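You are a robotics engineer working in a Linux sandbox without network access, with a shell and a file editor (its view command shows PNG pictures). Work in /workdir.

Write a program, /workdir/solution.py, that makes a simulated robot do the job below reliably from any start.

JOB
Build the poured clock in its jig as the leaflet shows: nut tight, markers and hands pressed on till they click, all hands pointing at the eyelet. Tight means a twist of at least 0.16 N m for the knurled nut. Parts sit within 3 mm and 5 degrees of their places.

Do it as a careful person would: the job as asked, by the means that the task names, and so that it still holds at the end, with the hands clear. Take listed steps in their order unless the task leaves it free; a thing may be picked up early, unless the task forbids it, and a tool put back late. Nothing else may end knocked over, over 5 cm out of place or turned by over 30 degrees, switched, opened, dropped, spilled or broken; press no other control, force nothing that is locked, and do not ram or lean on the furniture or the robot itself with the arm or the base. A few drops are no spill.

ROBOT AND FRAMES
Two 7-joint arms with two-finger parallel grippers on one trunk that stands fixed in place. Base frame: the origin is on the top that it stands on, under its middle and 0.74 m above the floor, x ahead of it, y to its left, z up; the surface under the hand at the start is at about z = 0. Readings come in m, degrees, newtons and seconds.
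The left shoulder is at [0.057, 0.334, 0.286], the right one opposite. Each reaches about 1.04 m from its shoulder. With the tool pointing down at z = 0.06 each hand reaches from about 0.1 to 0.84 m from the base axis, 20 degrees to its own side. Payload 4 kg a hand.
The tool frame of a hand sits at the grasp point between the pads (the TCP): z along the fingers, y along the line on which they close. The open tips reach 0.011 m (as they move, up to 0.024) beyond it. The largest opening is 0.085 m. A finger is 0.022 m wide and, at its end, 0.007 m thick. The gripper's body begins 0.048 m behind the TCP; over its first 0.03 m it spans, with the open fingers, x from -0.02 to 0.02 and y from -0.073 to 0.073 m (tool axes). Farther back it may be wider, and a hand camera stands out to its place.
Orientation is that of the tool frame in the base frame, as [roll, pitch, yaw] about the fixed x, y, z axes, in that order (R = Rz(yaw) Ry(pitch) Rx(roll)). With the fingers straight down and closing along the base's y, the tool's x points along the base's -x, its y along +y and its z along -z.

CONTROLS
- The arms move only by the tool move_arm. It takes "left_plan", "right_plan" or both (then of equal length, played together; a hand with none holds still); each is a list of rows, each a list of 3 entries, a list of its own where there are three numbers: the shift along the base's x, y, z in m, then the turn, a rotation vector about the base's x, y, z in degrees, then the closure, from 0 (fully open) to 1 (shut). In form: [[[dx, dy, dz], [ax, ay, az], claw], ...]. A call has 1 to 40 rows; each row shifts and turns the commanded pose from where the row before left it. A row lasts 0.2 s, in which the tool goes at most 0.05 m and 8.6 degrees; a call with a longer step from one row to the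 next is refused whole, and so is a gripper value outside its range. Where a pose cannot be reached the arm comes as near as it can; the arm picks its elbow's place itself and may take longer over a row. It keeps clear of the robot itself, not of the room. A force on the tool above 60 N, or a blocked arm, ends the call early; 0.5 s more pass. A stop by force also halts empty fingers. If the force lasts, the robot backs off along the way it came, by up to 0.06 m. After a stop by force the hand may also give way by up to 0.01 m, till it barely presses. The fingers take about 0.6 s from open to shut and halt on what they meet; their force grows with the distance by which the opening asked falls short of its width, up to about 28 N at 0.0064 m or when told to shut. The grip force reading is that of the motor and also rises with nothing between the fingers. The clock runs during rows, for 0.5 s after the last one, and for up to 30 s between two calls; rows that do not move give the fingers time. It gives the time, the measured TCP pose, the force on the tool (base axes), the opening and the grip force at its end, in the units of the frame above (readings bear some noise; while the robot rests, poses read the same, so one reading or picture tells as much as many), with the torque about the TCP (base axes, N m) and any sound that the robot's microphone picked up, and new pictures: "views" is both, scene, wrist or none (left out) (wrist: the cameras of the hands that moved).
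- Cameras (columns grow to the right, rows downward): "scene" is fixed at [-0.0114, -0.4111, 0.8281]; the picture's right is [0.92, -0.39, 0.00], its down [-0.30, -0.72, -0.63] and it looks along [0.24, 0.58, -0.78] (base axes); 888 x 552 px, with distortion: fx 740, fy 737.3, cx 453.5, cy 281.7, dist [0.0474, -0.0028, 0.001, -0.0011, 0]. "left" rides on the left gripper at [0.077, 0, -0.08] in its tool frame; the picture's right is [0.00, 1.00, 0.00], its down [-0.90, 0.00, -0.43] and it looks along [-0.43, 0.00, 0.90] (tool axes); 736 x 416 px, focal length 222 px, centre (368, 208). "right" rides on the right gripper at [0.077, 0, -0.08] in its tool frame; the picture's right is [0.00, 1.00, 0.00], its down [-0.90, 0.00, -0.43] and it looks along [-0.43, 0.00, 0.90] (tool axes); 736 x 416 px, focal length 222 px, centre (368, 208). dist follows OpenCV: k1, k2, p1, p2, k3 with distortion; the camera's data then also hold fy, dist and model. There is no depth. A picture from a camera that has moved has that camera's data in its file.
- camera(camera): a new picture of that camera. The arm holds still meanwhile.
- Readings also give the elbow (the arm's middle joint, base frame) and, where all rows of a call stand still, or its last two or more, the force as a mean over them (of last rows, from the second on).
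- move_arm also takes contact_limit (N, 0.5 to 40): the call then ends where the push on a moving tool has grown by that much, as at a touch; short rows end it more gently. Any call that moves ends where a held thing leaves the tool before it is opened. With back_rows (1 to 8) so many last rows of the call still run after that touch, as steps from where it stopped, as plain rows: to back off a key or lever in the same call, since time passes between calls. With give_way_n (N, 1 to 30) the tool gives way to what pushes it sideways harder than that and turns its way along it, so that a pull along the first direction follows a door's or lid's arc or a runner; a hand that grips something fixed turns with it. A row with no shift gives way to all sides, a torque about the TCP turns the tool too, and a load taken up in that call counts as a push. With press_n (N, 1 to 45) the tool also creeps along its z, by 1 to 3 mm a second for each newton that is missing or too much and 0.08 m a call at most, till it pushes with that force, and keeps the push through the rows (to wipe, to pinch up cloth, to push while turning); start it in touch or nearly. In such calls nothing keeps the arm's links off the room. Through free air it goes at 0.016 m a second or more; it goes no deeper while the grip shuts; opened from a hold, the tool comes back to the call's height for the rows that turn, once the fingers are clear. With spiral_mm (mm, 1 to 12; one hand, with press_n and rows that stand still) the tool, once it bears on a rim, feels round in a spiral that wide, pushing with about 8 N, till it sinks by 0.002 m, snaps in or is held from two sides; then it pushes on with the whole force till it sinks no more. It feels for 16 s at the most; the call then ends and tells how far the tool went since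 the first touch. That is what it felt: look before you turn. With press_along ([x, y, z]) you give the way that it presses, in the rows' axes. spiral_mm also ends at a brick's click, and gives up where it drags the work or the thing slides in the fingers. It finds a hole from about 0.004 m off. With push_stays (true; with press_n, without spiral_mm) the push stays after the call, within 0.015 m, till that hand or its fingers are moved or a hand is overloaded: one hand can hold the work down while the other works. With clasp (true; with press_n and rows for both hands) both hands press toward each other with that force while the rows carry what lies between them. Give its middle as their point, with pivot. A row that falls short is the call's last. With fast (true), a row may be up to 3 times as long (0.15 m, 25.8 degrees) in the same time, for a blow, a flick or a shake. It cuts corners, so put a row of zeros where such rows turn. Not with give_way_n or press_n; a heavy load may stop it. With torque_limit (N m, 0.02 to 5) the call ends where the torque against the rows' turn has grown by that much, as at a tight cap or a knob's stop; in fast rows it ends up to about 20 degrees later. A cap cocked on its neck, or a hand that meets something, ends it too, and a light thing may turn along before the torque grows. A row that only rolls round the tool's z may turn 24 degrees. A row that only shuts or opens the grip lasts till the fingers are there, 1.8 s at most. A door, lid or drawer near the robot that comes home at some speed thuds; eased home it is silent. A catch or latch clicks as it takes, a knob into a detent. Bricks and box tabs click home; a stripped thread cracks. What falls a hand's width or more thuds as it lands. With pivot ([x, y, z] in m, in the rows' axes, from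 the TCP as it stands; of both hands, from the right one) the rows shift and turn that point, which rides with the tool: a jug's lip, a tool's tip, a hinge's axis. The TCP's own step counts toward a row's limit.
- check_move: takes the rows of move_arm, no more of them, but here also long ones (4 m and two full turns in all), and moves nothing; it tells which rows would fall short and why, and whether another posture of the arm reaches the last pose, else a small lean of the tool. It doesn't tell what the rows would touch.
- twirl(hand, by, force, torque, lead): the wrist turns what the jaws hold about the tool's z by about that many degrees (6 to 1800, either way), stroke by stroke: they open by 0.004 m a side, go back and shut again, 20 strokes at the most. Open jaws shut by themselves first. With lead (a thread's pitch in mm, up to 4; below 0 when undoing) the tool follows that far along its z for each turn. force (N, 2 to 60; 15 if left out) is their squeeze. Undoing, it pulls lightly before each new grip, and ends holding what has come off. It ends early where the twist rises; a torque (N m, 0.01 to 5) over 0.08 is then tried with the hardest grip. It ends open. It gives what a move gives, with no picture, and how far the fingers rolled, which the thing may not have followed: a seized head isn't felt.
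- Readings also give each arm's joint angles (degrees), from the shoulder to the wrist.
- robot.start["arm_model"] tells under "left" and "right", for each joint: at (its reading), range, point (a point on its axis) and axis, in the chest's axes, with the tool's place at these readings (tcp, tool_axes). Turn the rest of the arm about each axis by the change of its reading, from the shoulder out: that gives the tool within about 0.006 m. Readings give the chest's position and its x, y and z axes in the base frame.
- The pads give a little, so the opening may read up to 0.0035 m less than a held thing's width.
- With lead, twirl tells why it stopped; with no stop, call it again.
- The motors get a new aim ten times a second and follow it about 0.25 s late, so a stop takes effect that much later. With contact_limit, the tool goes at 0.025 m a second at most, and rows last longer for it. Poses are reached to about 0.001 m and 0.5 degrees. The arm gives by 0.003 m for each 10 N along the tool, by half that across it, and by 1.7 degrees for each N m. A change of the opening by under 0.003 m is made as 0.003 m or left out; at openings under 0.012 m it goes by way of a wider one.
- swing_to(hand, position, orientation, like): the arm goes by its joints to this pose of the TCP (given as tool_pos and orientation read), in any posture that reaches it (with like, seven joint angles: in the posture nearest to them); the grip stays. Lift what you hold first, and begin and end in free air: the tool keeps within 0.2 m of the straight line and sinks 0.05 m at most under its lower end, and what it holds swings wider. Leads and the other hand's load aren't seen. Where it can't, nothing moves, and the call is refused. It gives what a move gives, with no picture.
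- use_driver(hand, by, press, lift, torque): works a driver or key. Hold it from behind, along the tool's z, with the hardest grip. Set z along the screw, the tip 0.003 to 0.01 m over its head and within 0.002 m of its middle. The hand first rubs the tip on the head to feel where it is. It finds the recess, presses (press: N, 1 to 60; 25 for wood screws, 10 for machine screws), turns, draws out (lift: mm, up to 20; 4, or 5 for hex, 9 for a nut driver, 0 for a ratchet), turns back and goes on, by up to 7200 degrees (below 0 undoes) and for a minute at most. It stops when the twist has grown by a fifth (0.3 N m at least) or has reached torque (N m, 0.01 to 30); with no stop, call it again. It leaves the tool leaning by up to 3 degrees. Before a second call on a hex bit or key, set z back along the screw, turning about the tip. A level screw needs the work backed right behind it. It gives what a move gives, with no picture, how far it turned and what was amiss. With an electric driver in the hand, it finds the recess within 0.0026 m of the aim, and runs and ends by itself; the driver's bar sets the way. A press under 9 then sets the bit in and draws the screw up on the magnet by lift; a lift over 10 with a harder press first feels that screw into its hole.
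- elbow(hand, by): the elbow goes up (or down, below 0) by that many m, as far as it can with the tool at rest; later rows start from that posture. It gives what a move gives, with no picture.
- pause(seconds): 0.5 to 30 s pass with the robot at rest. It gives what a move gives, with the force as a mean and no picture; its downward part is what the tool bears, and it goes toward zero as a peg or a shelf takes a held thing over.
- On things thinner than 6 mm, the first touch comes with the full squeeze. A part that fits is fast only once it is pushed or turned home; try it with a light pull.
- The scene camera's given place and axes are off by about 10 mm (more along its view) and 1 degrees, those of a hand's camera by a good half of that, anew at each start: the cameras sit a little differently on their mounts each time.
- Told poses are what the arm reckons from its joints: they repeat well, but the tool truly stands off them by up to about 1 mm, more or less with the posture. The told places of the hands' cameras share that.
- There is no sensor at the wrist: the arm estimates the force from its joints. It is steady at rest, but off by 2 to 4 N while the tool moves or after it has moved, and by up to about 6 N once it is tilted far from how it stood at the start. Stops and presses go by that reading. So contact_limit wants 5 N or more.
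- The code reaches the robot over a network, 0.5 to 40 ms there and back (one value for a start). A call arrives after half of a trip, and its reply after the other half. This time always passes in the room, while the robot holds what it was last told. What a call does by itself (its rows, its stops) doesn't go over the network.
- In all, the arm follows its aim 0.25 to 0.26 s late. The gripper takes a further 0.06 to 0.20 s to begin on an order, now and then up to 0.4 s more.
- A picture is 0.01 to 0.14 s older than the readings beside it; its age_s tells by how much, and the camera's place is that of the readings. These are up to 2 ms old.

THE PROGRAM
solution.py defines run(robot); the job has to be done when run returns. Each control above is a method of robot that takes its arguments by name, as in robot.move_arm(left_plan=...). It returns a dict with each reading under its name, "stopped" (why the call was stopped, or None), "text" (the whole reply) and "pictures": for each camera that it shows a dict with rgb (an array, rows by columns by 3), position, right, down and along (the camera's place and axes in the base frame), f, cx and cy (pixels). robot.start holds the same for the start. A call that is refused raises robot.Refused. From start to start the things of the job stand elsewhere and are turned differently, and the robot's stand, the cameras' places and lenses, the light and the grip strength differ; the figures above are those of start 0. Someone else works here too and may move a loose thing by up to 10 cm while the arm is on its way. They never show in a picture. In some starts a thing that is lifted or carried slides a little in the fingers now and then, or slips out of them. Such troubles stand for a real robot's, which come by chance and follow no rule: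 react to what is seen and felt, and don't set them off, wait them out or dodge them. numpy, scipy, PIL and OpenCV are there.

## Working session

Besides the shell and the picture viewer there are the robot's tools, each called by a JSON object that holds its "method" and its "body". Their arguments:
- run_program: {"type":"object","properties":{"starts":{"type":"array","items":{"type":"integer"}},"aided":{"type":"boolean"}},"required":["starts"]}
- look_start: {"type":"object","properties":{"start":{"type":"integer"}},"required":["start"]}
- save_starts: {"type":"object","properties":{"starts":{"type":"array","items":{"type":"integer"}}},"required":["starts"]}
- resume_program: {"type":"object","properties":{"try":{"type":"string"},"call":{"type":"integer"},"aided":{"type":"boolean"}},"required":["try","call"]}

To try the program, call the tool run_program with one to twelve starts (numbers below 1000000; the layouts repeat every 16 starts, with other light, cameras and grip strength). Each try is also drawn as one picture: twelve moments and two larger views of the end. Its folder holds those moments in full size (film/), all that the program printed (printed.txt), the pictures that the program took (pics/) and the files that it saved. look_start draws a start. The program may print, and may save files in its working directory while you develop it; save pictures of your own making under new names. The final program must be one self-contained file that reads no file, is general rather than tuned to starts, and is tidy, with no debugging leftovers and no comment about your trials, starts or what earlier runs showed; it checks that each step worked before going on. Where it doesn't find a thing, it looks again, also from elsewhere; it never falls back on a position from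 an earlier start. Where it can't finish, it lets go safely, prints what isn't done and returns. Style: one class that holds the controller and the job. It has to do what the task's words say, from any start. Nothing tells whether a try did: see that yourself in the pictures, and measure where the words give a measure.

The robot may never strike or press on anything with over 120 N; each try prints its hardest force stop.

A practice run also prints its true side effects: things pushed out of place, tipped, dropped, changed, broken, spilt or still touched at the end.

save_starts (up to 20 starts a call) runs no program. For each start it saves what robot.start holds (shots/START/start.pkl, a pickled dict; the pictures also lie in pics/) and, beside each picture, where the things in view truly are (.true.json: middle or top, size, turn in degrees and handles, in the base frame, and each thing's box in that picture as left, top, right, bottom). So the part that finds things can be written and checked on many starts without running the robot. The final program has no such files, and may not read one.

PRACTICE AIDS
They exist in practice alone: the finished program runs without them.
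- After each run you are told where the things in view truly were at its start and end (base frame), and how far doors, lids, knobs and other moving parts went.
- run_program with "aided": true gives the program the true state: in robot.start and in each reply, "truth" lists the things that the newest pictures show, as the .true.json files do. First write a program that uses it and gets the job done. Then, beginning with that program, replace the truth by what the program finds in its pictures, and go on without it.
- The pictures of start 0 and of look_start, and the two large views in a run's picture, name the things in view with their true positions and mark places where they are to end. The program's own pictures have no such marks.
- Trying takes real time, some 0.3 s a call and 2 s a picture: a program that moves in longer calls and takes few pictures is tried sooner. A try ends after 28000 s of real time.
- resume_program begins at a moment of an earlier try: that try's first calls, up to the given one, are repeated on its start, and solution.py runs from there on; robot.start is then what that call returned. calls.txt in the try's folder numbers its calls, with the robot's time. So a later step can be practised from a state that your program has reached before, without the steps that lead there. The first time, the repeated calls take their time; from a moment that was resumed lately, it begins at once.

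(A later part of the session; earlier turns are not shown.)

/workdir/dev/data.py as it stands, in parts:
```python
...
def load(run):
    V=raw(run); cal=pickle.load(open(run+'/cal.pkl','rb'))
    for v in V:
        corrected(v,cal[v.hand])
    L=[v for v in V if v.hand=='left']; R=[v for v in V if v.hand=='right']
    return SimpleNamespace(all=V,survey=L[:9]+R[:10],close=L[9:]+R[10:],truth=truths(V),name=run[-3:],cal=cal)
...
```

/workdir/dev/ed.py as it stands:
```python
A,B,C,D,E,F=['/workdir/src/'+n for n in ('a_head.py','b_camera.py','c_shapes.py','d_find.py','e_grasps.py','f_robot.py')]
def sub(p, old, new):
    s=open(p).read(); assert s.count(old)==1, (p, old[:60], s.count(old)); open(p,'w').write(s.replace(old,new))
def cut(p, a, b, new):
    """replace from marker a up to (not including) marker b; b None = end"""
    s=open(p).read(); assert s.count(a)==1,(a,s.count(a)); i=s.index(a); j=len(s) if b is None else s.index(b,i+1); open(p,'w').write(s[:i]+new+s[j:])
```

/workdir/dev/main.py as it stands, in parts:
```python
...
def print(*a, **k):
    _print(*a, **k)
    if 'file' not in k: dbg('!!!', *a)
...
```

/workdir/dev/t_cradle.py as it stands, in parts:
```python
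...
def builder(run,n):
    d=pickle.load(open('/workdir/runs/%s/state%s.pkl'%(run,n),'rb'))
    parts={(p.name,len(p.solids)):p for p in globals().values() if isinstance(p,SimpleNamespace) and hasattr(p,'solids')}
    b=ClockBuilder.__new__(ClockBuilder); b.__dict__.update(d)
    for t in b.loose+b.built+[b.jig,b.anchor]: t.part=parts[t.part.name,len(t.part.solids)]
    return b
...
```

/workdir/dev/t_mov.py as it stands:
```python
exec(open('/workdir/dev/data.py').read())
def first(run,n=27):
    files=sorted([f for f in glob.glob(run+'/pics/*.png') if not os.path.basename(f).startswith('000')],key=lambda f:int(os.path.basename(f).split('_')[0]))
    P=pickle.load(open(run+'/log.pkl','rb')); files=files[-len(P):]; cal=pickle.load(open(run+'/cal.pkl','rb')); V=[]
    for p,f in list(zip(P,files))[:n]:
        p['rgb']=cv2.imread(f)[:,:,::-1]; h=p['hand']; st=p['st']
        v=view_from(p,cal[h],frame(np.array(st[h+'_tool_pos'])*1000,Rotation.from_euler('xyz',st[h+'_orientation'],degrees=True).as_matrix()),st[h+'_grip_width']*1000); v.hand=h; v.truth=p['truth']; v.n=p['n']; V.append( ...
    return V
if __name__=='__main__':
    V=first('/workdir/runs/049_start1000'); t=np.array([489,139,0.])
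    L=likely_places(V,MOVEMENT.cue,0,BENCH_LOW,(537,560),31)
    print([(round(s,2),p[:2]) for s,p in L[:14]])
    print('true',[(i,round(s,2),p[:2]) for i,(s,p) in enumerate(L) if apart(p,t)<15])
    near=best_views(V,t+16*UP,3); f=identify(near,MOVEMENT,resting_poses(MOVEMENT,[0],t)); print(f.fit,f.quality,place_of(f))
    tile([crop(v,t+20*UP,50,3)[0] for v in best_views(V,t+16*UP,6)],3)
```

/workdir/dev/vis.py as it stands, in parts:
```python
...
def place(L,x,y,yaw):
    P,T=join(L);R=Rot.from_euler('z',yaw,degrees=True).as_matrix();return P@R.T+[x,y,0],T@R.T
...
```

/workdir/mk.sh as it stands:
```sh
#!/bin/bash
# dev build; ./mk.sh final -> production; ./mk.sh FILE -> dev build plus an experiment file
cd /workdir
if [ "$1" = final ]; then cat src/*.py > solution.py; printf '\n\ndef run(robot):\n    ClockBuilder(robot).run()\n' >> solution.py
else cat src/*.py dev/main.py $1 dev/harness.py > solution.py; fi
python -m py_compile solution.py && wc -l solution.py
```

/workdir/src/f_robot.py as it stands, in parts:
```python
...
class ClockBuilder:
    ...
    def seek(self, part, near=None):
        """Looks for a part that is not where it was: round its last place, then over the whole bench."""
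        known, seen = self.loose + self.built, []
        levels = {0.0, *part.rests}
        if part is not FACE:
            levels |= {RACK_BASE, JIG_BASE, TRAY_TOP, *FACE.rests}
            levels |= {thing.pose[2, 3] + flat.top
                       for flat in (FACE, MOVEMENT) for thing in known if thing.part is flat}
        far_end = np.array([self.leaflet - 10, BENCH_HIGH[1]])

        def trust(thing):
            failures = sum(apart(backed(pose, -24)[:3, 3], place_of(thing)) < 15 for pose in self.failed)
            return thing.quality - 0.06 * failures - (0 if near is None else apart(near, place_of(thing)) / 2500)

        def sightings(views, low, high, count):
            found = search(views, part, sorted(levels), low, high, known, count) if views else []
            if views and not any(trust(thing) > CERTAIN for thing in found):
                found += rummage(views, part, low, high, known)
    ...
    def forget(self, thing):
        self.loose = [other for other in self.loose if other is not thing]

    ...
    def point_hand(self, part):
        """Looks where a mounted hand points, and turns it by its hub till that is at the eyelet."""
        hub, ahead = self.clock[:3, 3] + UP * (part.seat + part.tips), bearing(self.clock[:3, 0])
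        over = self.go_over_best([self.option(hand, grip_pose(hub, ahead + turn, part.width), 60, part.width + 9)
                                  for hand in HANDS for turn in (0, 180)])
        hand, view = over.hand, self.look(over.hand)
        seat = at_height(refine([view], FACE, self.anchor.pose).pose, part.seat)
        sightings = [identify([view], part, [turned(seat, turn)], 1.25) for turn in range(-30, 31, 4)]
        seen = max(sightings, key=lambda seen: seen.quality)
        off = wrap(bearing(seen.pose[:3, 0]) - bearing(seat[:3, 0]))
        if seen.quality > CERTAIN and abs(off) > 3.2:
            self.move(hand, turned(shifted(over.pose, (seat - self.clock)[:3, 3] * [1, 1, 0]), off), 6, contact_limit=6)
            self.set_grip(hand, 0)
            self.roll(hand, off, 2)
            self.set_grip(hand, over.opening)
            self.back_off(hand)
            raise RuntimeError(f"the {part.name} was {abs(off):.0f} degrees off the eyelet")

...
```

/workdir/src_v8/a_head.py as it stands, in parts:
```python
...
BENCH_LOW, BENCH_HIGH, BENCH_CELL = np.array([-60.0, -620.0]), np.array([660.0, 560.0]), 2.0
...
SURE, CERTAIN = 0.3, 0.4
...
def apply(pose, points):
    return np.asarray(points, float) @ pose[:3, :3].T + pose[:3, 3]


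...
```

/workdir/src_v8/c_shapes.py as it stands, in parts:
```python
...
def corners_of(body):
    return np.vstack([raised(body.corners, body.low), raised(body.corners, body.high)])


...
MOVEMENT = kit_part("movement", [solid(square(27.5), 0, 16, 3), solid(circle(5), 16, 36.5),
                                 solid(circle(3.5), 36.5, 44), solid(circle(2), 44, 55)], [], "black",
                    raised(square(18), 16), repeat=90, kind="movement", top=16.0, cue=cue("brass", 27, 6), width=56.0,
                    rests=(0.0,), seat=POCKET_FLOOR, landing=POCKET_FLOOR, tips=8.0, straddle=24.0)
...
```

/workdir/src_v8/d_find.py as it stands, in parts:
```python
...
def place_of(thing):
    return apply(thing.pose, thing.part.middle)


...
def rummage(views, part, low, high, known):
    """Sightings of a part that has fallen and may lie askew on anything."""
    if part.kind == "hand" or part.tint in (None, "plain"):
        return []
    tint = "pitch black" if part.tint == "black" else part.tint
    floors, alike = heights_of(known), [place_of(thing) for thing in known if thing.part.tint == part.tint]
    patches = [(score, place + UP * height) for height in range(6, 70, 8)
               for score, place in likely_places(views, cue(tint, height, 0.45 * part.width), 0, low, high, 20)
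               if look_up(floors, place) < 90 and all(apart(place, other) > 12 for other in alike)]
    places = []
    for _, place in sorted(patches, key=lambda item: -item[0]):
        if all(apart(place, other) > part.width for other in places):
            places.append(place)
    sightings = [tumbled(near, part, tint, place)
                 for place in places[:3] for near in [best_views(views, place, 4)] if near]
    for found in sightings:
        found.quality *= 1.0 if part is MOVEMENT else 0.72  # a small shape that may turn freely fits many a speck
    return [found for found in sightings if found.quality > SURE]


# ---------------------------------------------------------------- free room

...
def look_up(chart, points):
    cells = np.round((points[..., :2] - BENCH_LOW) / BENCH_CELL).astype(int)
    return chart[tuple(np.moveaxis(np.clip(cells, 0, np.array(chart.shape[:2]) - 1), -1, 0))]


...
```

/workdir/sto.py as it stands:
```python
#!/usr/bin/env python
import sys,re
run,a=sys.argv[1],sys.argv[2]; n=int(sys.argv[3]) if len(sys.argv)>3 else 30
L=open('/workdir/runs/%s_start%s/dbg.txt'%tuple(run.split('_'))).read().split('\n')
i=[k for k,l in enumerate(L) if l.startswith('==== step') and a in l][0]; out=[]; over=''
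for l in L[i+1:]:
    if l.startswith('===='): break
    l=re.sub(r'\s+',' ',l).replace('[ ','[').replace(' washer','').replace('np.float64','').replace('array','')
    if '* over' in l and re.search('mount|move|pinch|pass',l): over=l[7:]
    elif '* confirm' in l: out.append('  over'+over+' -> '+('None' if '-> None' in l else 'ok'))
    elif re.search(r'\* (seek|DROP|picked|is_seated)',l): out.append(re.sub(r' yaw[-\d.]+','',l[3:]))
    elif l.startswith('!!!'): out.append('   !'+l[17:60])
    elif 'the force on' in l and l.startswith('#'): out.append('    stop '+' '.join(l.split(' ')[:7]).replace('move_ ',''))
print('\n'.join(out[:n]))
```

```bash
cd /workdir; awk '/pointing the hour/{f=1} f' runs/056_start1016/dbg.txt | head -14 | sed 's/ q\[[^]]*\]//' | cut -c1-190; echo; awk '/pointing the minute/{f=1} f' runs/056_start1014/dbg.txt | head -12 | sed 's/ q\[[^]]*\]//' | cut -c1-190; ./sto.py 056_1014 movement 60 | cut -c1-200
```

```text
==== step 8 pointing the hour hand after call 314 t=497
#316 t498 move_ r [315.5  -0.2 149.8] [-180    0    0] w25.6 F[ 0.4  0.6 -1.1]  
  * over right  [315.7   0.2  89.7] h-180 lean0 cost0.0
#317 cam r
#318 t502 move_ r [315.3  -0.3  88.7] [-180    0    9] w25.6 F[-0.2  1.6 -0.2] {'contact_limit': 6} 
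#319 t503 move_ r [315.2  -0.1  88.9] [-180    0    9] w16.4 F[-0.2  0.8 -0.5]  
#320 t504 move_ r [315.5   0.2  88.9] [-180    0    0] w17.2 F[-2.  -1.2 -1.4]  
#321 t506 move_ r [315.6   0.2  88.9] [-180    0    0] w25.2 F[-1.  -0.7 -1.4]  
#322 t507 move_ r [315.8  -0.4 149.3] [-180    0    0] w25.2 F[-1.1  0.6 -1.5]  
!!! Trying again: the hour hand was 9 degrees off the eyelet.
#323 t508 move_ r [315.1  -0.6 199.2] [-180    0    0] w25.2 F[ 0.5  1.1 -1.6]  
#325 t510 move_ r [315.7   0.7 149.2] [180   0   0] w25.2 F[-0.4  0.3 -1.1]  
  * over right  [315.7   0.2  89.7] h-180 lean0 cost0.0
#326 cam r

==== step 10 pointing the minute hand after call 2994 t=4793
#2996 t4794 move_ r [ 314.8 -200.   155.5] [180   0   0] w22.8 F[-0.1 -1.   0.6]  
  * over right  [ 314.3 -199.6   95.7] h-180 lean0 cost0.2
#2997 cam r
#2998 t4797 move_ r [ 314.8 -199.1   95. ] [-180    0   14] w22.8 F[-0.7 -0.9  1.4] {'contact_limit': 6} 
#2999 t4798 move_ r [ 315.  -199.5   95.1] [180   0  14] w14.0 F[ 1.4 -1.2  0.5]  
#3000 t4800 move_ r [ 314.3 -199.4   95. ] [-180    0    0] w14.0 F[-0.1  1.   0. ]  ['heard: pop']
#3001 t4801 move_ r [ 314.3 -199.4   95. ] [-180    0    0] w22.8 F[-0.2  1.4 -0.1]  ['heard: snap']
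#3002 t4802 move_ r [ 314.3 -199.1  155.2] [-180    0    0] w22.8 F[-1.4 -0.3 -0.5]  
!!! Trying again: the minute hand was 14 degrees off the eyelet.
#3003 t4803 move_ r [ 314.6 -199.   205.7] [-180    0    0] w22.8 F[ 1.  -1.2 -2. ]  
#3005 t4804 move_ r [ 313.6 -199.3  155.6] [180   0   0] w22.8 F[-0.2 -2.5 -0.1]  
  over left mount [486.1 123.7 27.6] h29 lean0 cost0.3 -> None
seek movement [341.9 -575.8 103.3] ax[-0. -0.2 1. ] q0.41 TRUE [567. 169. 27.] tilt0
  over right move [341.4 -576.9 124.7] h-89 lean3 cost-0.0 -> None
seek movement [343. -616.9 87.2] ax[-0.3 0.7 0.6] q0.36 TRUE [567. 169. 27.] tilt0
  over right move [338.3 -610.2 105.5] h-78 lean11 cost0.1 -> None
seek movement [346.9 -574.4 112.8] ax[-0.1 0.1 1. ] q0.32 TRUE [567. 169. 27.] tilt0
  over right mount [345.8 -573.8 140.3] h-173 lean0 cost0.2 -> None
seek movement [343.1 -576.8 120.5] ax[0. 0.2 -1. ] q0.35 TRUE [567. 169. 27.] tilt0
   ! the movement is not where it was seen.
  over right move [342.8 -562.9 119.1] h-89 lean62 cost4.9 -> None
seek movement [343.6 -591.9 96.1] ax[-0.1 0. 1. ] q0.33 TRUE [567. 169. 27.] tilt0
  over right mount [342.9 -591.8 123.7] h-175 lean0 cost1.2 -> None
seek movement [343.1 -592. 98.8] ax[-0.1 0.1 1. ] q0.31 TRUE [567. 169. 27.] tilt0
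  over right mount [342.7 -591. 126.4] h-177 lean0 cost0.2 -> None
   ! the fingers missed the movement.
   ! no movement was found.
seek movement [346. -573.9 112.9] ax[-0.1 0.1 1. ] q0.38 TRUE [567. 169. 27.] tilt0
  over right mount [345.3 -573.4 140.4] h-84 lean0 cost0.3 -> None
seek movement [344.8 -588.3 109.2] ax[-0.2 0.5 0.8] q0.35 TRUE [567. 169. 27.] tilt0
  over right move [341.1 -584.4 129.4] h-80 lean8 cost0.0 -> None
seek movement [343.3 -593. 96.3] ax[-0.1 0. 1. ] q0.32 TRUE [567. 169. 27.] tilt0
  over right mount [342.6 -592.7 123.9] h-84 lean0 cost0.3 -> None
seek movement [343.1 -582.4 101.6] ax[-0. -0.1 1. ] q0.35 TRUE [567. 169. 27.] tilt0
  over right mount [342.7 -582.9 129.2] h-89 lean0 cost0.3 -> ok
   ! the fingers missed the movement.
seek movement [345.1 -581. 107.2] ax[-0.1 0.1 1. ] q0.30 TRUE [567. 169. 27.] tilt0
  over right mount [344.1 -580.4 134.8] h-172 lean0 cost1.6 -> None
   ! no movement was found.
seek movement [347.7 -583.7 89.9] ax[0.1 -0.8 0.6] q0.31 TRUE [567. 169. 27.] tilt0
  over right move [349.6 -601.7 101.8] h-145 lean56 cost0.9 -> None
seek movement [342.9 -617. 86.7] ax[-0.2 0.7 0.7] q0.32 TRUE [567. 169. 27.] tilt0
  over right move [339.1 -612.4 105.9] h-80 lean9 cost0.3 -> None
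seek movement [346.1 -575.6 112.8] ax[-0.1 0.1 1. ] q0.31 TRUE [567. 169. 27.] tilt0
  over right mount [345.1 -574.8 140.4] h-173 lean0 cost1.0 -> None
seek movement [341.8 -588.7 100.4] ax[-0. 0.1 1. ] q0.31 TRUE [567. 169. 27.] tilt0
  over right mount [341.7 -588.1 128. ] h-89 lean0 cost2.2 -> ok
   ! the fingers missed the movement.
seek movement [345.8 -575.6 112.8] ax[-0.1 0.1 1. ] q0.34 TRUE [567. 169. 27.] tilt0
  over right mount [345. -574.8 140.3] h-175 lean0 cost1.0 -> None
seek movement [344.8 -577.8 105.6] ax[-0.1 -0.1 1. ] q0.33 TRUE [567. 169. 27.] tilt0
  over right mount [344.2 -578.6 133.2] h-175 lean0 cost1.4 -> None
   ! the fingers missed the movement.
seek movement [346.3 -575.3 111.4] ax[-0.1 -0. 1. ] q0.33 TRUE [567. 169. 27.] tilt0
  over right mount [345.1 -575.3 138.9] h-82 lean0 cost3.4 -> None
seek movement [345.6 -581. 114.1] ax[-0.3 0.4 0.9] q0.32 TRUE [567. 169. 27.] tilt0
  over right move [359.4 -567.6 139.7] h-172 lean24 cost2.2 -> None
   ! no movement was found.
seek movement [556.5 167.8 7. ] ax[0. 0.1 1. ] q0.33 TRUE [567. 169. 27.] tilt0
  over left mount [556.8 168.5 34.6] h24 lean0 cost46.0 -> None
   ! no movement was found.
seek movement [339.4 -618.1 85.7] ax[0.1 0.8 0.6] q0.37 TRUE [567. 169. 27.] tilt0
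  over right move [341.9 -611. 104.3] h-96 lean7 cost0.2 -> None
seek movement [345.6 -573.6 113.4] ax[-0.1 0.1 1. ] q0.31 TRUE [567. 169. 27.] tilt0
  over right mount [344.7 -573.1 141. ] h-84 lean0 cost4.0 -> None
seek movement [339. -625.3 74.3] ax[-0.1 0.3 1. ] q0.36 TRUE [567. 169. 27.] tilt0
  over right move [337.8 -622.3 95.5] h-87 lean4 cost0.2 -> None
seek movement [345.2 -587.6 106.3] ax[-0.2 0.3 0.9] q0.30 TRUE [567. 169. 27.] tilt0
  over right move [333.3 -582.7 126.5] h-174 lean28 cost2.4 -> None
seek movement [341.4 -570.2 108.4] ax[0. -0.2 1. ] q0.31 TRUE [567. 169. 27.] tilt0
   ! the movement is not where it was seen.
```

```bash
cd /workdir && ./sto.py 056_1014 movement 200 | tail -9 | cut -c1-200; grep -h "\* jig" runs/056_start1014/dbg.txt | cut -c1-120; awk '/==== step 1 movement/{f=1} f' runs/056_start1014/dbg.txt | grep -n "tumbled\|cam \|confirm\|seek" | head -40 | cut -c1-130 | tr '\n' ';' | sed 's/  */ /g'; grep -n "BENCH_LOW\b.*=\|LEAFLET_SLOPE =" src/a_head.py src/c_shapes.py; grep -h "\* jig" runs/05[46]*/dbg.txt runs/049*/dbg.txt| grep -o "leaflet [0-9]*" | tr '\n' ' '
```

```text
  over right move [337.8 -622.3 95.5] h-87 lean4 cost0.2 -> None
seek movement [345.2 -587.6 106.3] ax[-0.2 0.3 0.9] q0.30 TRUE [567. 169. 27.] tilt0
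  over right move [333.3 -582.7 126.5] h-174 lean28 cost2.4 -> None
seek movement [341.4 -570.2 108.4] ax[0. -0.2 1. ] q0.31 TRUE [567. 169. 27.] tilt0
   ! the movement is not where it was seen.
  over right move [343.6 -554.5 136.2] h-93 lean4 cost1.8 -> None
seek movement [566.5 169.4 -0.8] ax[0. 0. 1.] q0.70 TRUE [567. 169. 27.] tilt0
  over left mount [566.5 169.4 26.8] h-61 lean0 cost48.9 -> ok
picked movement mount w56.0 force 42.0
  * jig jig [ 314.3 -199.3    0. ] ax[ 0. -0.  1.] yaw-0.1 q0.90 leaflet 546 {'left': (array([-0.5, -0.2,  0. ]), array(
4:#88 cam l;5: * confirm movement [486.1 123.7 0. ] ax[-0. -0. 1.] yaw28.9 q0.50 -> None TRUE [558. 164. 27.] tilt0 yaw29.0;8:#91 cam l;11:#94 cam l;14:#97 cam l;17:#100 cam l;18: * tumbled [363.6 31.2 62. ] -> movement [338.6 5.2 107.4] ax[-0.2 0.9 0.4] yaw170.8 q0.27 fit 0.27;19: * tumbled [525.6 158.7 54. ] -> movement [556.2 167.7 25.2] ax[ 0.1 -0.4 -0.9] yaw-65.7 q0.17 fit 0.17;21:#103 cam l;23:#106 cam l;25:#109 cam l;27:#112 cam l;29:#115 cam l;31:#118 cam l;33:#121 cam l;35:#124 cam l;37:#127 cam l;41:#132 cam r;43:#135 cam r;45:#138 cam r;47:#141 cam r;49:#144 cam r;51:#147 cam r;53:#150 cam r;55:#153 cam r;57:#156 cam r;59:#159 cam r;60: * tumbled [522. 157. 38.] -> movement [555.6 167.2 7.6] ax[0. 0.1 1. ] yaw-66.2 q0.29 fit 0.29;61: * tumbled [514.5 214. 62. ] -> movement [547. 182.5 31.9] ax[-0.2 0.1 -1. ] yaw-99.5 q0.13 fit 0.13;62: * tumbled [ 366. -605. 62.] -> movement [ 341.9 -575.8 103.3] ax[-0. -0.2 1. ] yaw-88.4 q0.41 fit 0.41;65:#162 cam r;68:#165 cam r;71:#168 cam r;74:#171 cam r;75: * tumbled [ 402.4 -542. 6. ] -> movement [ 381. -523. 31.9] ax[ 0.2 -0.9 -0.3] yaw98.8 q0.19 fit 0.22;76: * tumbled [ 268.9 -536. 6. ] -> movement [ 288.9 -558.5 27.1] ax[-0.1 1. 0.3] yaw-172.8 q0.00 fit 0.25;77: *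 tumbled [ 460.9 -611. 6. ] -> movement [ 486.5 -641.3 62.3] ax[ 0.7 -0.1 0.7] yaw-129.3 q0.00 fit 0.23;78: * seek movement [ 341.9 -575.8 103.3] ax[-0. -0.2 1. ] yaw-88.4 q0.41 TRUE [567. 169. 27.] tilt0 yaw29.0;81:#174 cam r;82: * confirm movement [ 341.9 -575.8 103.3] ax[-0. -0.2 1. ] yaw-88.4 q0.41 -> None TRUE [567. 169. 27.] tilt0 yaw29.0;src/a_head.py:19:BENCH_LOW, BENCH_HIGH, BENCH_CELL = np.array([-60.0, -620.0]), np.array([660.0, 560.0]), 2.0
src/a_head.py:21:LEAFLET_SLOPE = 0.58
leaflet 543 leaflet 547 leaflet 550 leaflet 546 leaflet 547 leaflet 549 leaflet 545 leaflet 542 leaflet 546 leaflet 547 leaflet 548 leaflet 552 leaflet 547 leaflet 542 leaflet 547 leaflet 553 leaflet 496 leaflet 496 leaflet 545 leaflet 545 leaflet 547 leaflet 552 
```

View /workdir/runs/056_start1014/film.png

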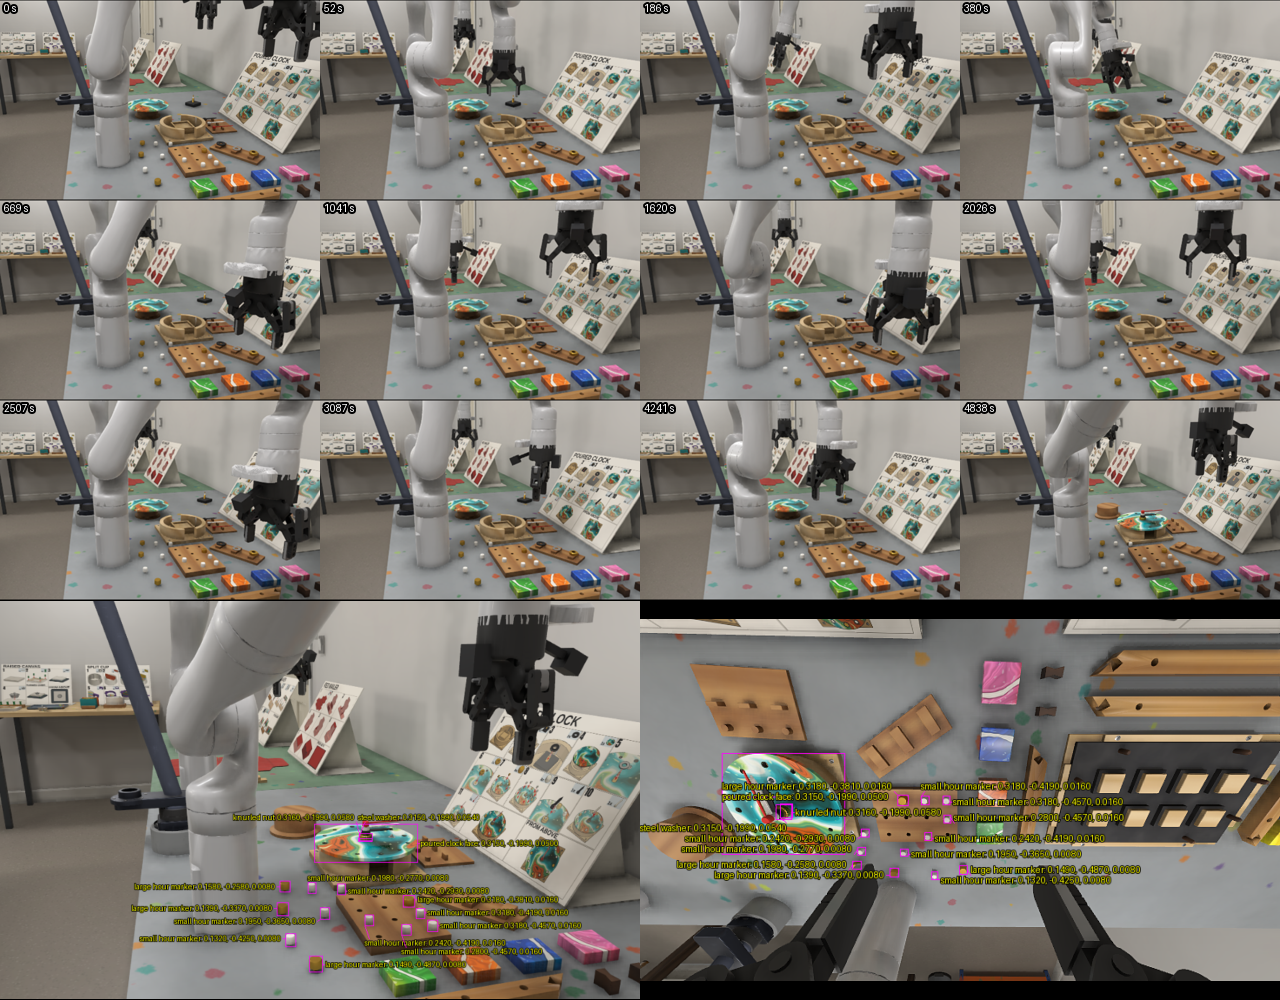

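```bash
cd /workdir && python - <<'EOF'
import sys; sys.path.insert(0,'dev')
from ed import *
sub(F,'''        far_end = np.array([self.leaflet - 10, BENCH_HIGH[1]])
''','''        # The leaflet's drawings could pass for small parts, so those are sought only in front of it.
        far_end = BENCH_HIGH if part is MOVEMENT else np.array([self.leaflet - 10, BENCH_HIGH[1]])
''')
sub(D,'''    return [found for found in sightings if found.quality > SURE]


# ---------------------------------------------------------------- free room''','''    supports = ndimage.maximum_filter(floors, int(part.width / BENCH_CELL) | 1)
    return [found for found in sightings if found.quality > SURE
            and apply(found.pose, corners_of(part.solids[0]))[:, 2].min() < look_up(supports, place_of(found)) + 30]


# ---------------------------------------------------------------- free room''')
sub(F,"abs(off) > 3.2:","abs(off) > 4.5:")
EOF
./mk.sh final; cat > dev/t_far.py <<'EOF'
__name__='x'
exec(open('/workdir/dev/t_mov.py').read()); exec(open('/workdir/dev/t_cradle.py').read().split('\n',1)[1])
run='056_start1014'; V=first('/workdir/runs/'+run,60); b=builder(run,1)
m=[t for t in b.loose if t.part is MOVEMENT][0]; b.forget(m)
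close=[v for v in V if 90<v.n<101]; sl=[v for v in V if 101<v.n<128]; sr=[v for v in V if 128<v.n<160]; ph=[v for v in V if 160<v.n<172]
def lr(place,*a,**k):
    print('  look round',place); return close if place[1]>0 else ph
b.look_round=lr; b.survey=lambda h: sl if h=='left' else sr
for near in (place_of(m),None):
    t=time.time(); f=b.seek(MOVEMENT,near); print(place_of(f),f.quality,time.time()-t); b.forget(f)
print('phantoms',[(place_of(f),f.quality) for f in rummage(sl+sr,MOVEMENT,BENCH_LOW,np.array([536,560.]),b.loose+b.built)])
EOF
python dev/t_far.py; head -c 1500 dev/t_tum3.py
```

```text
1704 solution.py
  look round [486.11 123.69   0.  ]
[566.42 169.55  -0.  ] 0.5638550368347538 6.653255462646484
  look round [567.03 169.42   0.  ]
[566.41 169.54  -0.  ] 0.5667392067134926 17.367376804351807
phantoms []
exec(open('/workdir/dev/data.py').read())
C=pickle.load(open('/workdir/dev/drops_movement.pkl','rb'))
parts={(p.name,len(p.solids)):p for p in globals().values() if isinstance(p,SimpleNamespace) and hasattr(p,'solids')}
k=int(sys.argv[1])
for name,e,V,c,tilt,mid in C[k::2]:
    S=pickle.load(open('/workdir/runs/%s/state2.pkl'%name,'rb')); known=S['loose']+S['built']
    for t in known: t.part=parts[t.part.name,len(t.part.solids)]; t.views=None
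    known=[t for t in known if t.part is not MOVEMENT]
    lo,hi=np.maximum(mid[:2]-130,BENCH_LOW),np.minimum(mid[:2]+130,[S['leaflet']-10,560]); del S
    out=[]
    for part in (MOVEMENT,SMALL,LARGE):
        if part is MOVEMENT and tilt==0: continue
        t=time.time(); F=rummage(V,part,lo,hi,known)
        out.append('%s(%.0fs) '%(part.name[:2],time.time()-t)+' '.join('%.2f'%f.quality+(str(np.round(place_of(f)).astype(int)) if f.quality>.4 and part is not MOVEMENT else '') for f in F))
    print(name[-2:],e,tilt,' | '.join(out),flush=True)
    for v in V: v.maps={}
```

```bash
cd /workdir && cat > dev/t_tum4.py <<'EOF'
exec(open('/workdir/dev/data.py').read())
C=pickle.load(open('/workdir/dev/drops_movement.pkl','rb'))
parts={(p.name,len(p.solids)):p for p in globals().values() if isinstance(p,SimpleNamespace) and hasattr(p,'solids')}
for name,e,V,c,tilt,mid in C:
    if tilt==0: continue
    S=pickle.load(open('/workdir/runs/%s/state2.pkl'%name,'rb')); known=S['loose']+S['built']
    for t in known: t.part=parts.get((t.part.name,len(t.part.solids)),t.part); t.views=None
    known=[t for t in known if t.part is not MOVEMENT]
    F=rummage(V,MOVEMENT,np.maximum(mid[:2]-130,BENCH_LOW),np.minimum(mid[:2]+130,BENCH_HIGH),known); del S
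    print(name[-2:],tilt,np.round(mid),['q%.2f d%.0f'%(f.quality,np.linalg.norm(place_of(f)-mid)) for f in F],flush=True)
    for v in V: v.maps={}
EOF
(timeout 100 python dev/t_tum4.py > /tmp/tum.txt 2>&1 &) ; python dev/t_smoke.py | tail -2; sleep 20; cat /tmp/tum.txt; ./mk.sh final; awk 'length>120' solution.py | wc -l; rm -rf src_v9; cp -r src src_v9
```

```text
over [('left', np.float64(0.1), 0), ('right', np.float64(1.5), 0)]
over [('left', np.float64(0.2), 4), ('right', np.float64(1.4), 4)]
36 125 [221. 304. 140.] ['q0.49 d123']
37 125 [317. 229. 139.] ['q0.56 d119']
37 125 [458. 160. 140.] ['q0.52 d117']
38 125 [359. 161. 140.] ['q0.51 d132']
39 125 [438. 312. 141.] ['q0.52 d154']
41 125 [323. -86. 140.] ['q0.54 d120']
41 125 [428. 329. 140.] ['q0.58 d135']
43 21 [376. -32. 140.] ['q0.60 d139', 'q0.38 d143']
43 125 [380.  81. 141.] ['q0.60 d111']
43 31 [324.  10. 140.] ['q0.60 d110']
45 125 [422. 201. 140.] ['q0.53 d125']
1704 solution.py
0
```

{"method": "run_program", "body": {"starts": [1022,1023,1024]}}

```text
start 1022: the program ran to its end; ended at 947 s after 753 calls; force stops 0; side effects: none; picture: runs/057_start1022/film.png
truly, at the start (base frame, m): clock movement middle [0.358, 0.21, 0.027], turned 17.0 degrees; poured clock face middle [0.185, 0.143, 0.048], turned -115.0 degrees; rubber washer middle [0.433, -0.2, 0.018], turned -91.0 degrees; steel washer middle [0.433, -0.252, 0.017], turned -91.0 degrees; small hour marker middle [0.142, -0.114, 0.008], turned 143.0 degrees; small hour marker middle [0.268, -0.269, 0.016], turned -90.0 degrees; large hour marker middle [0.192, -0.307, 0.016], turned -90.0 degrees; small hour marker middle [0.2, -0.157, 0.008], turned 42.0 degrees; small hour marker middle [0.149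, -0.293, 0.008], turned -95.0 degrees; large hour marker middle [0.353, -0.181, 0.008], turned -91.0 degrees; small hour marker middle [0.268, -0.307, 0.016], turned -90.0 degrees; small hour marker middle [0.273, -0.151, 0.008], turned 106.0 degrees; large hour marker middle [0.268, -0.231, 0.016], turned -90.0 degrees; small hour marker middle [0.192, -0.269, 0.016], turned -90.0 degrees; small hour marker middle [0.334, -0.301, 0.008], turned 54.0 degrees; knurled nut middle [0.432, -0.304, 0.02], turned -91.0 degrees
truly, at the end (base frame, m): clock movement middle [0.27, 0.012, 0.04], turned -90.0 degrees; poured clock face middle [0.185, 0.143, 0.048], turned -115.0 degrees; rubber washer middle [0.27, 0.029, 0.037], turned 2.0 degrees; steel washer middle [0.433, -0.252, 0.017], turned -91.0 degrees; large hour marker middle [0.13, -0.081, 0.008], turned 81.0 degrees; small hour marker middle [0.142, -0.114, 0.008], turned 143.0 degrees; small hour marker middle [0.268, -0.269, 0.016], turned -90.0 degrees; large hour marker middle [0.192, -0.307, 0.016], turned -90.0 degrees; small hour marker middle [0.2, -0.157, 0.008], turned 42.0 degrees; small hour marker middle [0.149, -0.293, 0.008], turned -95.0 degrees; large hour marker middle [0.353, -0.181, 0.008], turned -91.0 degrees; small hour marker middle [0.268, -0.307, 0.016], turned -90.0 degrees; small hour marker middle [0.4, 0.038, 0.008], turned 106.0 degrees; large hour marker middle [0.268, -0.231, 0.016], turned -90.0 degrees; small hour marker middle [0.192, -0.269, 0.016], turned -90.0 degrees; small hour marker middle [0.334, -0.301, 0.008], turned 54.0 degrees
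Trying again: the rubber washer does not go on.
Trying again: the left arm was stopped on its way.
Trying again: no rubber washer was found.
Trying again: the fingers did not get down beside the rubber washer.
Trying again: the fingers did not get down beside the rubber washer.
Trying again: the fingers missed the rubber washer.
Trying again: the fingers missed the rubber washer.
Trying again: no rubber washer was found.
Trying again: no rubber washer was found.
Trying again: no rubber washer was found.
Trying again: the fingers did not get down beside the rubber washer.
Gave up: the fingers missed the rubber washer. Not done: rubber washer, face, steel washer, nut, tightening the nut, marker 12, marker 3, marker 6, marker 9, marker 1, marker 2, marker 4, marker 5, marker 7, marker 8, marker 10, marker 11, hour hand, pointing the hour hand, minute hand, pointing the minute hand, second hand, pointing the second hand.

start 1023: the program ran to its end; ended at 824 s after 575 calls; force stops 0; side effects: none; picture: runs/057_start1023/film.png
truly, at the start (base frame, m): clock movement middle [0.42, 0.243, 0.027], turned -138.0 degrees; poured clock face middle [0.256, 0.31, 0.048], turned -80.0 degrees; rubber washer middle [0.392, -0.089, 0.018], turned -105.0 degrees; steel washer middle [0.379, -0.139, 0.017], turned -105.0 degrees; large hour marker middle [0.153, 0.052, 0.008], turned 131.0 degrees; small hour marker middle [0.181, -0.049, 0.008], turned -58.0 degrees; small hour marker middle [0.268, -0.169, 0.016], turned -90.0 degrees; large hour marker middle [0.115, -0.243, 0.008], turned 2.0 degrees; small hour marker middle [0.371, -0.024, 0.008], turned -175.0 degrees; small hour marker middle [0.096, -0.07, 0.008], turned -48.0 degrees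; large hour marker middle [0.116, -0.021, 0.008], turned -52.0 degrees; small hour marker middle [0.303, -0.163, 0.008], turned -69.0 degrees; small hour marker middle [0.151, -0.006, 0.008], turned -156.0 degrees; large hour marker middle [0.3, -0.127, 0.008], turned 109.0 degrees; small hour marker middle [0.192, -0.169, 0.016], turned -90.0 degrees; small hour marker middle [0.254, -0.245, 0.008], turned 160.0 degrees
truly, at the end (base frame, m): poured clock face middle [0.265, 0.05, 0.05], turned -90.0 degrees; steel washer middle [0.265, 0.05, 0.054], turned -105.0 degrees; large hour marker middle [0.339, 0.05, 0.055], turned 130.0 degrees; small hour marker middle [0.227, -0.014, 0.055], turned -57.0 degrees; small hour marker middle [0.228, 0.115, 0.055], turned -91.0 degrees; large hour marker middle [0.265, 0.124, 0.055], turned -58.0 degrees; small hour marker middle [0.301, -0.014, 0.055], turned -175.0 degrees; small hour marker middle [0.2, 0.014, 0.055], turned -44.0 degrees; large hour marker middle [0.264, -0.024, 0.055], turned -53.0 degrees; small hour marker middle [0.201, 0.088, 0.055], turned -70.0 degrees; small hour marker middle [0.328, 0.013, 0.055], turned -156.0 degrees; large hour marker middle [0.191, 0.051, 0.055], turned 108.0 degrees; small hour marker middle [0.302, 0.114, 0.055], turned -91.0 degrees; small hour marker middle [0.329, 0.087, 0.055], turned -151.0 degrees; knurled nut middle [0.265, 0.05, 0.058], turned -132.0 degrees; hour hand middle [0.286, 0.05, 0.068], turned -90.0 degrees
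The clock is built.

start 1024: the program ran to its end; ended at 777 s after 546 calls; force stops 0; side effects: none; picture: runs/057_start1024/film.png
truly, at the start (base frame, m): clock movement middle [0.476, 0.229, 0.027], turned 13.0 degrees; poured clock face middle [0.26, 0.285, 0.048], turned -99.0 degrees; rubber washer middle [0.43, -0.065, 0.018], turned -113.0 degrees; steel washer middle [0.409, -0.113, 0.017], turned -113.0 degrees; large hour marker middle [0.147, 0.091, 0.008], turned 172.0 degrees; small hour marker middle [0.28, -0.081, 0.016], turned -90.0 degrees; small hour marker middle [0.191, -0.129, 0.008], turned -71.0 degrees; large hour marker middle [0.182, 0.0, 0.008], turned 153.0 degrees; small hour marker middle [0.359, -0.009, 0.008], turned 158.0 degrees; small hour marker middle [0.242, -0.081, 0.016], turned -90.0 degrees; large hour marker middle [0.092, -0.01, 0.008], turned -142.0 degrees; small hour marker middle [0.318, -0.157, 0.016], turned -90.0 degrees; small hour marker middle [0.145, 0.001, 0.008], turned 3.0 degrees; large hour marker middle [0.318, -0.081, 0.016], turned -90.0 degrees; small hour marker middle [0.121, -0.09, 0.008], turned -78.0 degrees; small hour marker middle [0.175, -0.225, 0.008], turned -42.0 degrees
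truly, at the end (base frame, m): poured clock face middle [0.314, 0.1, 0.05], turned -90.0 degrees; large hour marker middle [0.315, 0.026, 0.055], turned 171.0 degrees; small hour marker middle [0.352, 0.036, 0.055], turned -88.0 degrees; small hour marker middle [0.277, 0.163, 0.055], turned -71.0 degrees; large hour marker middle [0.388, 0.1, 0.055], turned 154.0 degrees; small hour marker middle [0.379, 0.063, 0.055], turned 158.0 degrees; small hour marker middle [0.278, 0.035, 0.055], turned -70.0 degrees; large hour marker middle [0.314, 0.174, 0.055], turned -142.0 degrees; small hour marker middle [0.25, 0.136, 0.055], turned -89.0 degrees; small hour marker middle [0.251, 0.062, 0.055], turned 4.0 degrees; large hour marker middle [0.24, 0.099, 0.055], turned -90.0 degrees; small hour marker middle [0.351, 0.164, 0.055], turned -78.0 degrees; small hour marker middle [0.378, 0.137, 0.055], turned -41.0 degrees; knurled nut middle [0.315, 0.1, 0.058], turned -143.0 degrees; hour hand middle [0.336, 0.1, 0.068], turned -90.0 degrees; minute hand middle [0.344, 0.099, 0.074], turned -90.0 degrees
The clock is built.
```

View /workdir/runs/057_start1022/film.png

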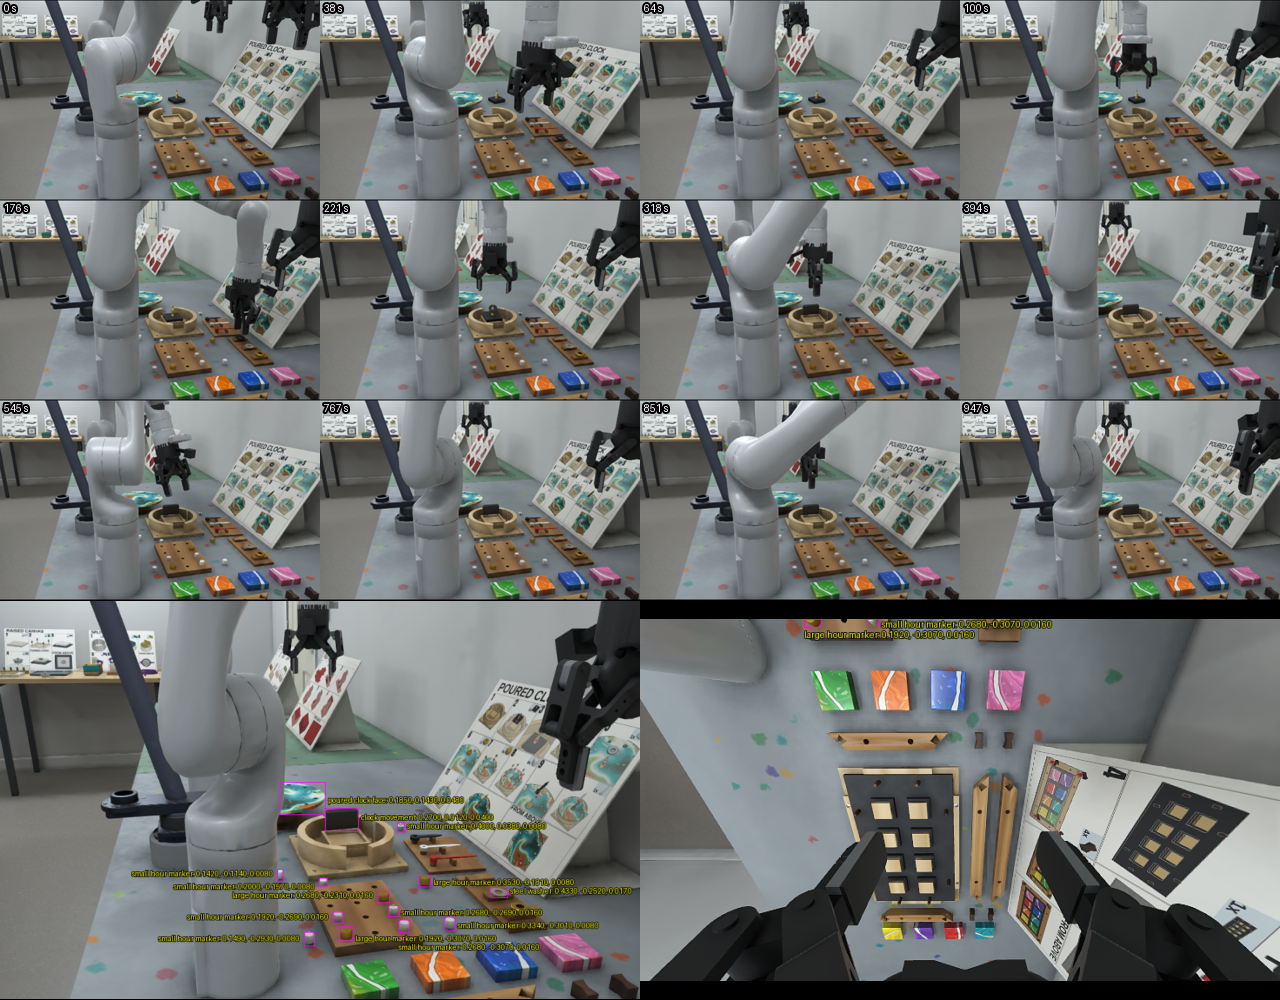

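```bash
cd /workdir; sed -n 85,240p runs/057_start1022/calls.txt | awk '{printf "%s:%s:%s ", $1,$2,substr($4,1,3)}'; echo; ls runs/057_start1022/pics | grep png | sed -n 28,50p | tr '\n' ' '; ls runs/057_start1022/film; sed -n 72,82p src/c_shapes.py; sed -n 122,133p src/c_shapes.py
```

```text
85:99.8:mov 86:99.8:cam 87:99.9:che 88:102.6:mov 89:102.6:cam 90:132.6:che 91:136.2:mov 92:136.2:cam 93:138.8:mov 94:140.5:mov 95:141.6:mov 96:142.7:mov 97:142.9:che 98:146.8:mov 99:147.5:mov 100:149.3:mov 101:150.2:mov 102:151.6:mov 103:151.6:che 104:154.2:mov 105:154.2:cam 106:156.4:mov 107:158.1:mov 108:159.7:mov 109:160.9:mov 110:160.9:che 111:165.3:mov 112:165.3:cam 113:166.5:mov 114:168.3:mov 115:169.2:mov 116:170.6:mov 117:170.6:cam 118:170.7:che 119:173.4:mov 120:173.5:cam 121:175.7:mov 122:177.4:mov 123:178.3:mov 124:179.4:mov 125:179.5:che 126:183.8:mov 127:183.8:cam 128:184.6:mov 129:187.4:mov 130:188.7:mov 131:188.8:che 132:191.9:mov 133:191.9:cam 134:192.0:che 135:194.7:mov 136:194.7:cam 137:194.8:che 138:197.5:mov 139:197.5:cam 140:197.6:che 141:200.5:mov 142:200.5:cam 143:204.2:che 144:205.1:mov 145:205.1:cam 146:206.3:mov 147:207.4:mov 148:208.5:mov 149:209.6:mov 150:210.9:mov 151:211.0:che 152:212.1:mov 153:212.2:cam 154:212.2:che 155:215.1:mov 156:215.1:cam 157:215.2:che 158:218.1:mov 159:218.1:cam 160:218.2:che 161:221.1:mov 162:221.1:cam 163:225.4:che 164:227.1:mov 165:227.1:cam 166:228.3:mov 167:229.9:mov 168:231.0:mov 169:232.3:mov 170:232.3:che 171:237.3:mov 172:237.3:cam 173:237.3:che 174:239.8:mov 175:239.8:cam 176:239.9:che 177:242.6:mov 178:242.6:cam 179:242.7:che 180:245.0:mov 181:245.1:cam 182:245.1:che 183:248.8:mov 184:248.8:cam 185:248.9:che 186:251.0:mov 187:251.0:cam 188:251.1:che 189:253.0:mov 190:253.0:cam 191:253.1:che 192:255.5:mov 193:255.6:cam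 194:255.6:che 195:257.9:mov 196:257.9:cam 197:258.0:che 198:260.1:mov 199:260.1:che 200:267.5:mov 201:267.5:cam 202:267.6:che 203:269.9:mov 204:269.9:cam 205:269.9:che 206:272.7:mov 207:272.7:cam 208:272.7:che 209:275.0:mov 210:275.0:cam 211:275.1:che 212:278.0:mov 213:278.0:cam 214:278.1:che 215:280.8:mov 216:280.8:cam 217:280.9:che 218:283.2:mov 219:283.2:cam 220:283.3:che 221:285.4:mov 222:285.4:cam 223:285.4:che 224:287.8:mov 225:287.8:cam 226:287.8:che 227:290.0:mov 228:290.0:cam 229:301.1:mov 230:301.2:che 231:303.5:mov 232:303.5:cam 233:303.6:che 234:306.3:mov 235:306.3:cam 236:306.4:che 237:309.3:mov 238:309.3:cam 239:309.3:che 240:312.1:mov 
098_left.png 102_left.png 105_left.png 109_left.png 124_left.png 132_left.png 138_left.png 141_left.png 149_left.png 156_left.png 159_left.png 163_left.png 166_left.png 169_left.png 178_left.png 181_left.png 184_left.png 188_left.png 191_left.png 199_left.png 202_left.png 205_left.png 208_left.png 00_0s.png
01_38s.png
02_64s.png
03_100s.png
04_176s.png
05_221s.png
06_318s.png
07_394s.png
08_545s.png
09_767s.png
10_851s.png
11_947s.png
    return SimpleNamespace(name=name, solids=solids, lines=list(lines), tint=tint, paint=np.array(paint, float),
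                           middle=middle * UP, repeat=repeat, **facts)


def washer(name, radius, thickness, tint, seat, tips, thread=0.0):
    return kit_part(name, [solid(circle(radius), 0, thickness)], [contour(circle(BORE), thickness)], tint,
                    raised(circle((radius + BORE) / 2, count=8), thickness), kind="washer", top=thickness,
                    cue=cue(tint, thickness, radius, (radius, BORE)), width=2 * radius, rests=(16.0,), seat=seat,
                    landing=seat + thread, tips=tips, straddle=15.0)


MOVEMENT = kit_part("movement", [solid(square(27.5), 0, 16, 3), solid(circle(5), 16, 36.5),
                                 solid(circle(3.5), 36.5, 44), solid(circle(2), 44, 55)], [], "black",
                    raised(square(18), 16), repeat=90, kind="movement", top=16.0, cue=cue("brass", 27, 6), width=56.0,
                    rests=(0.0,), seat=POCKET_FLOOR, landing=POCKET_FLOOR, tips=8.0, straddle=24.0)
FACE = kit_part("face", [solid(circle(90), 0, 6)],
                [contour(circle(5.1), 6), contour(circle(3.5, (EYELET, 0)), 6), contour(circle(6.2, (EYELET, 0)), 6)]
                + [contour(circle(3.8 if hour % 3 else 4.8, place[:2]), 6) for hour, place in enumerate(HOURS)],
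                repeat=360, kind="face", top=6.0, cue=cue(None, 6, 90, (90,)), width=180.0, rests=(45.0,), seat=47.0)
RUBBER = washer("rubber washer", 13.6, 3.0, "black", 44.0, -1.5)
STEEL = washer("steel washer", 11.8, 1.6, "plain", 53.0, -3.0)
NUT = washer("nut", 11.2, 8.0, "brass", 54.6, 1.2, 5.4)
LARGE = marker("large marker", 7.7, 3.3, "brass", raised(circle(6, count=8), 7))
```

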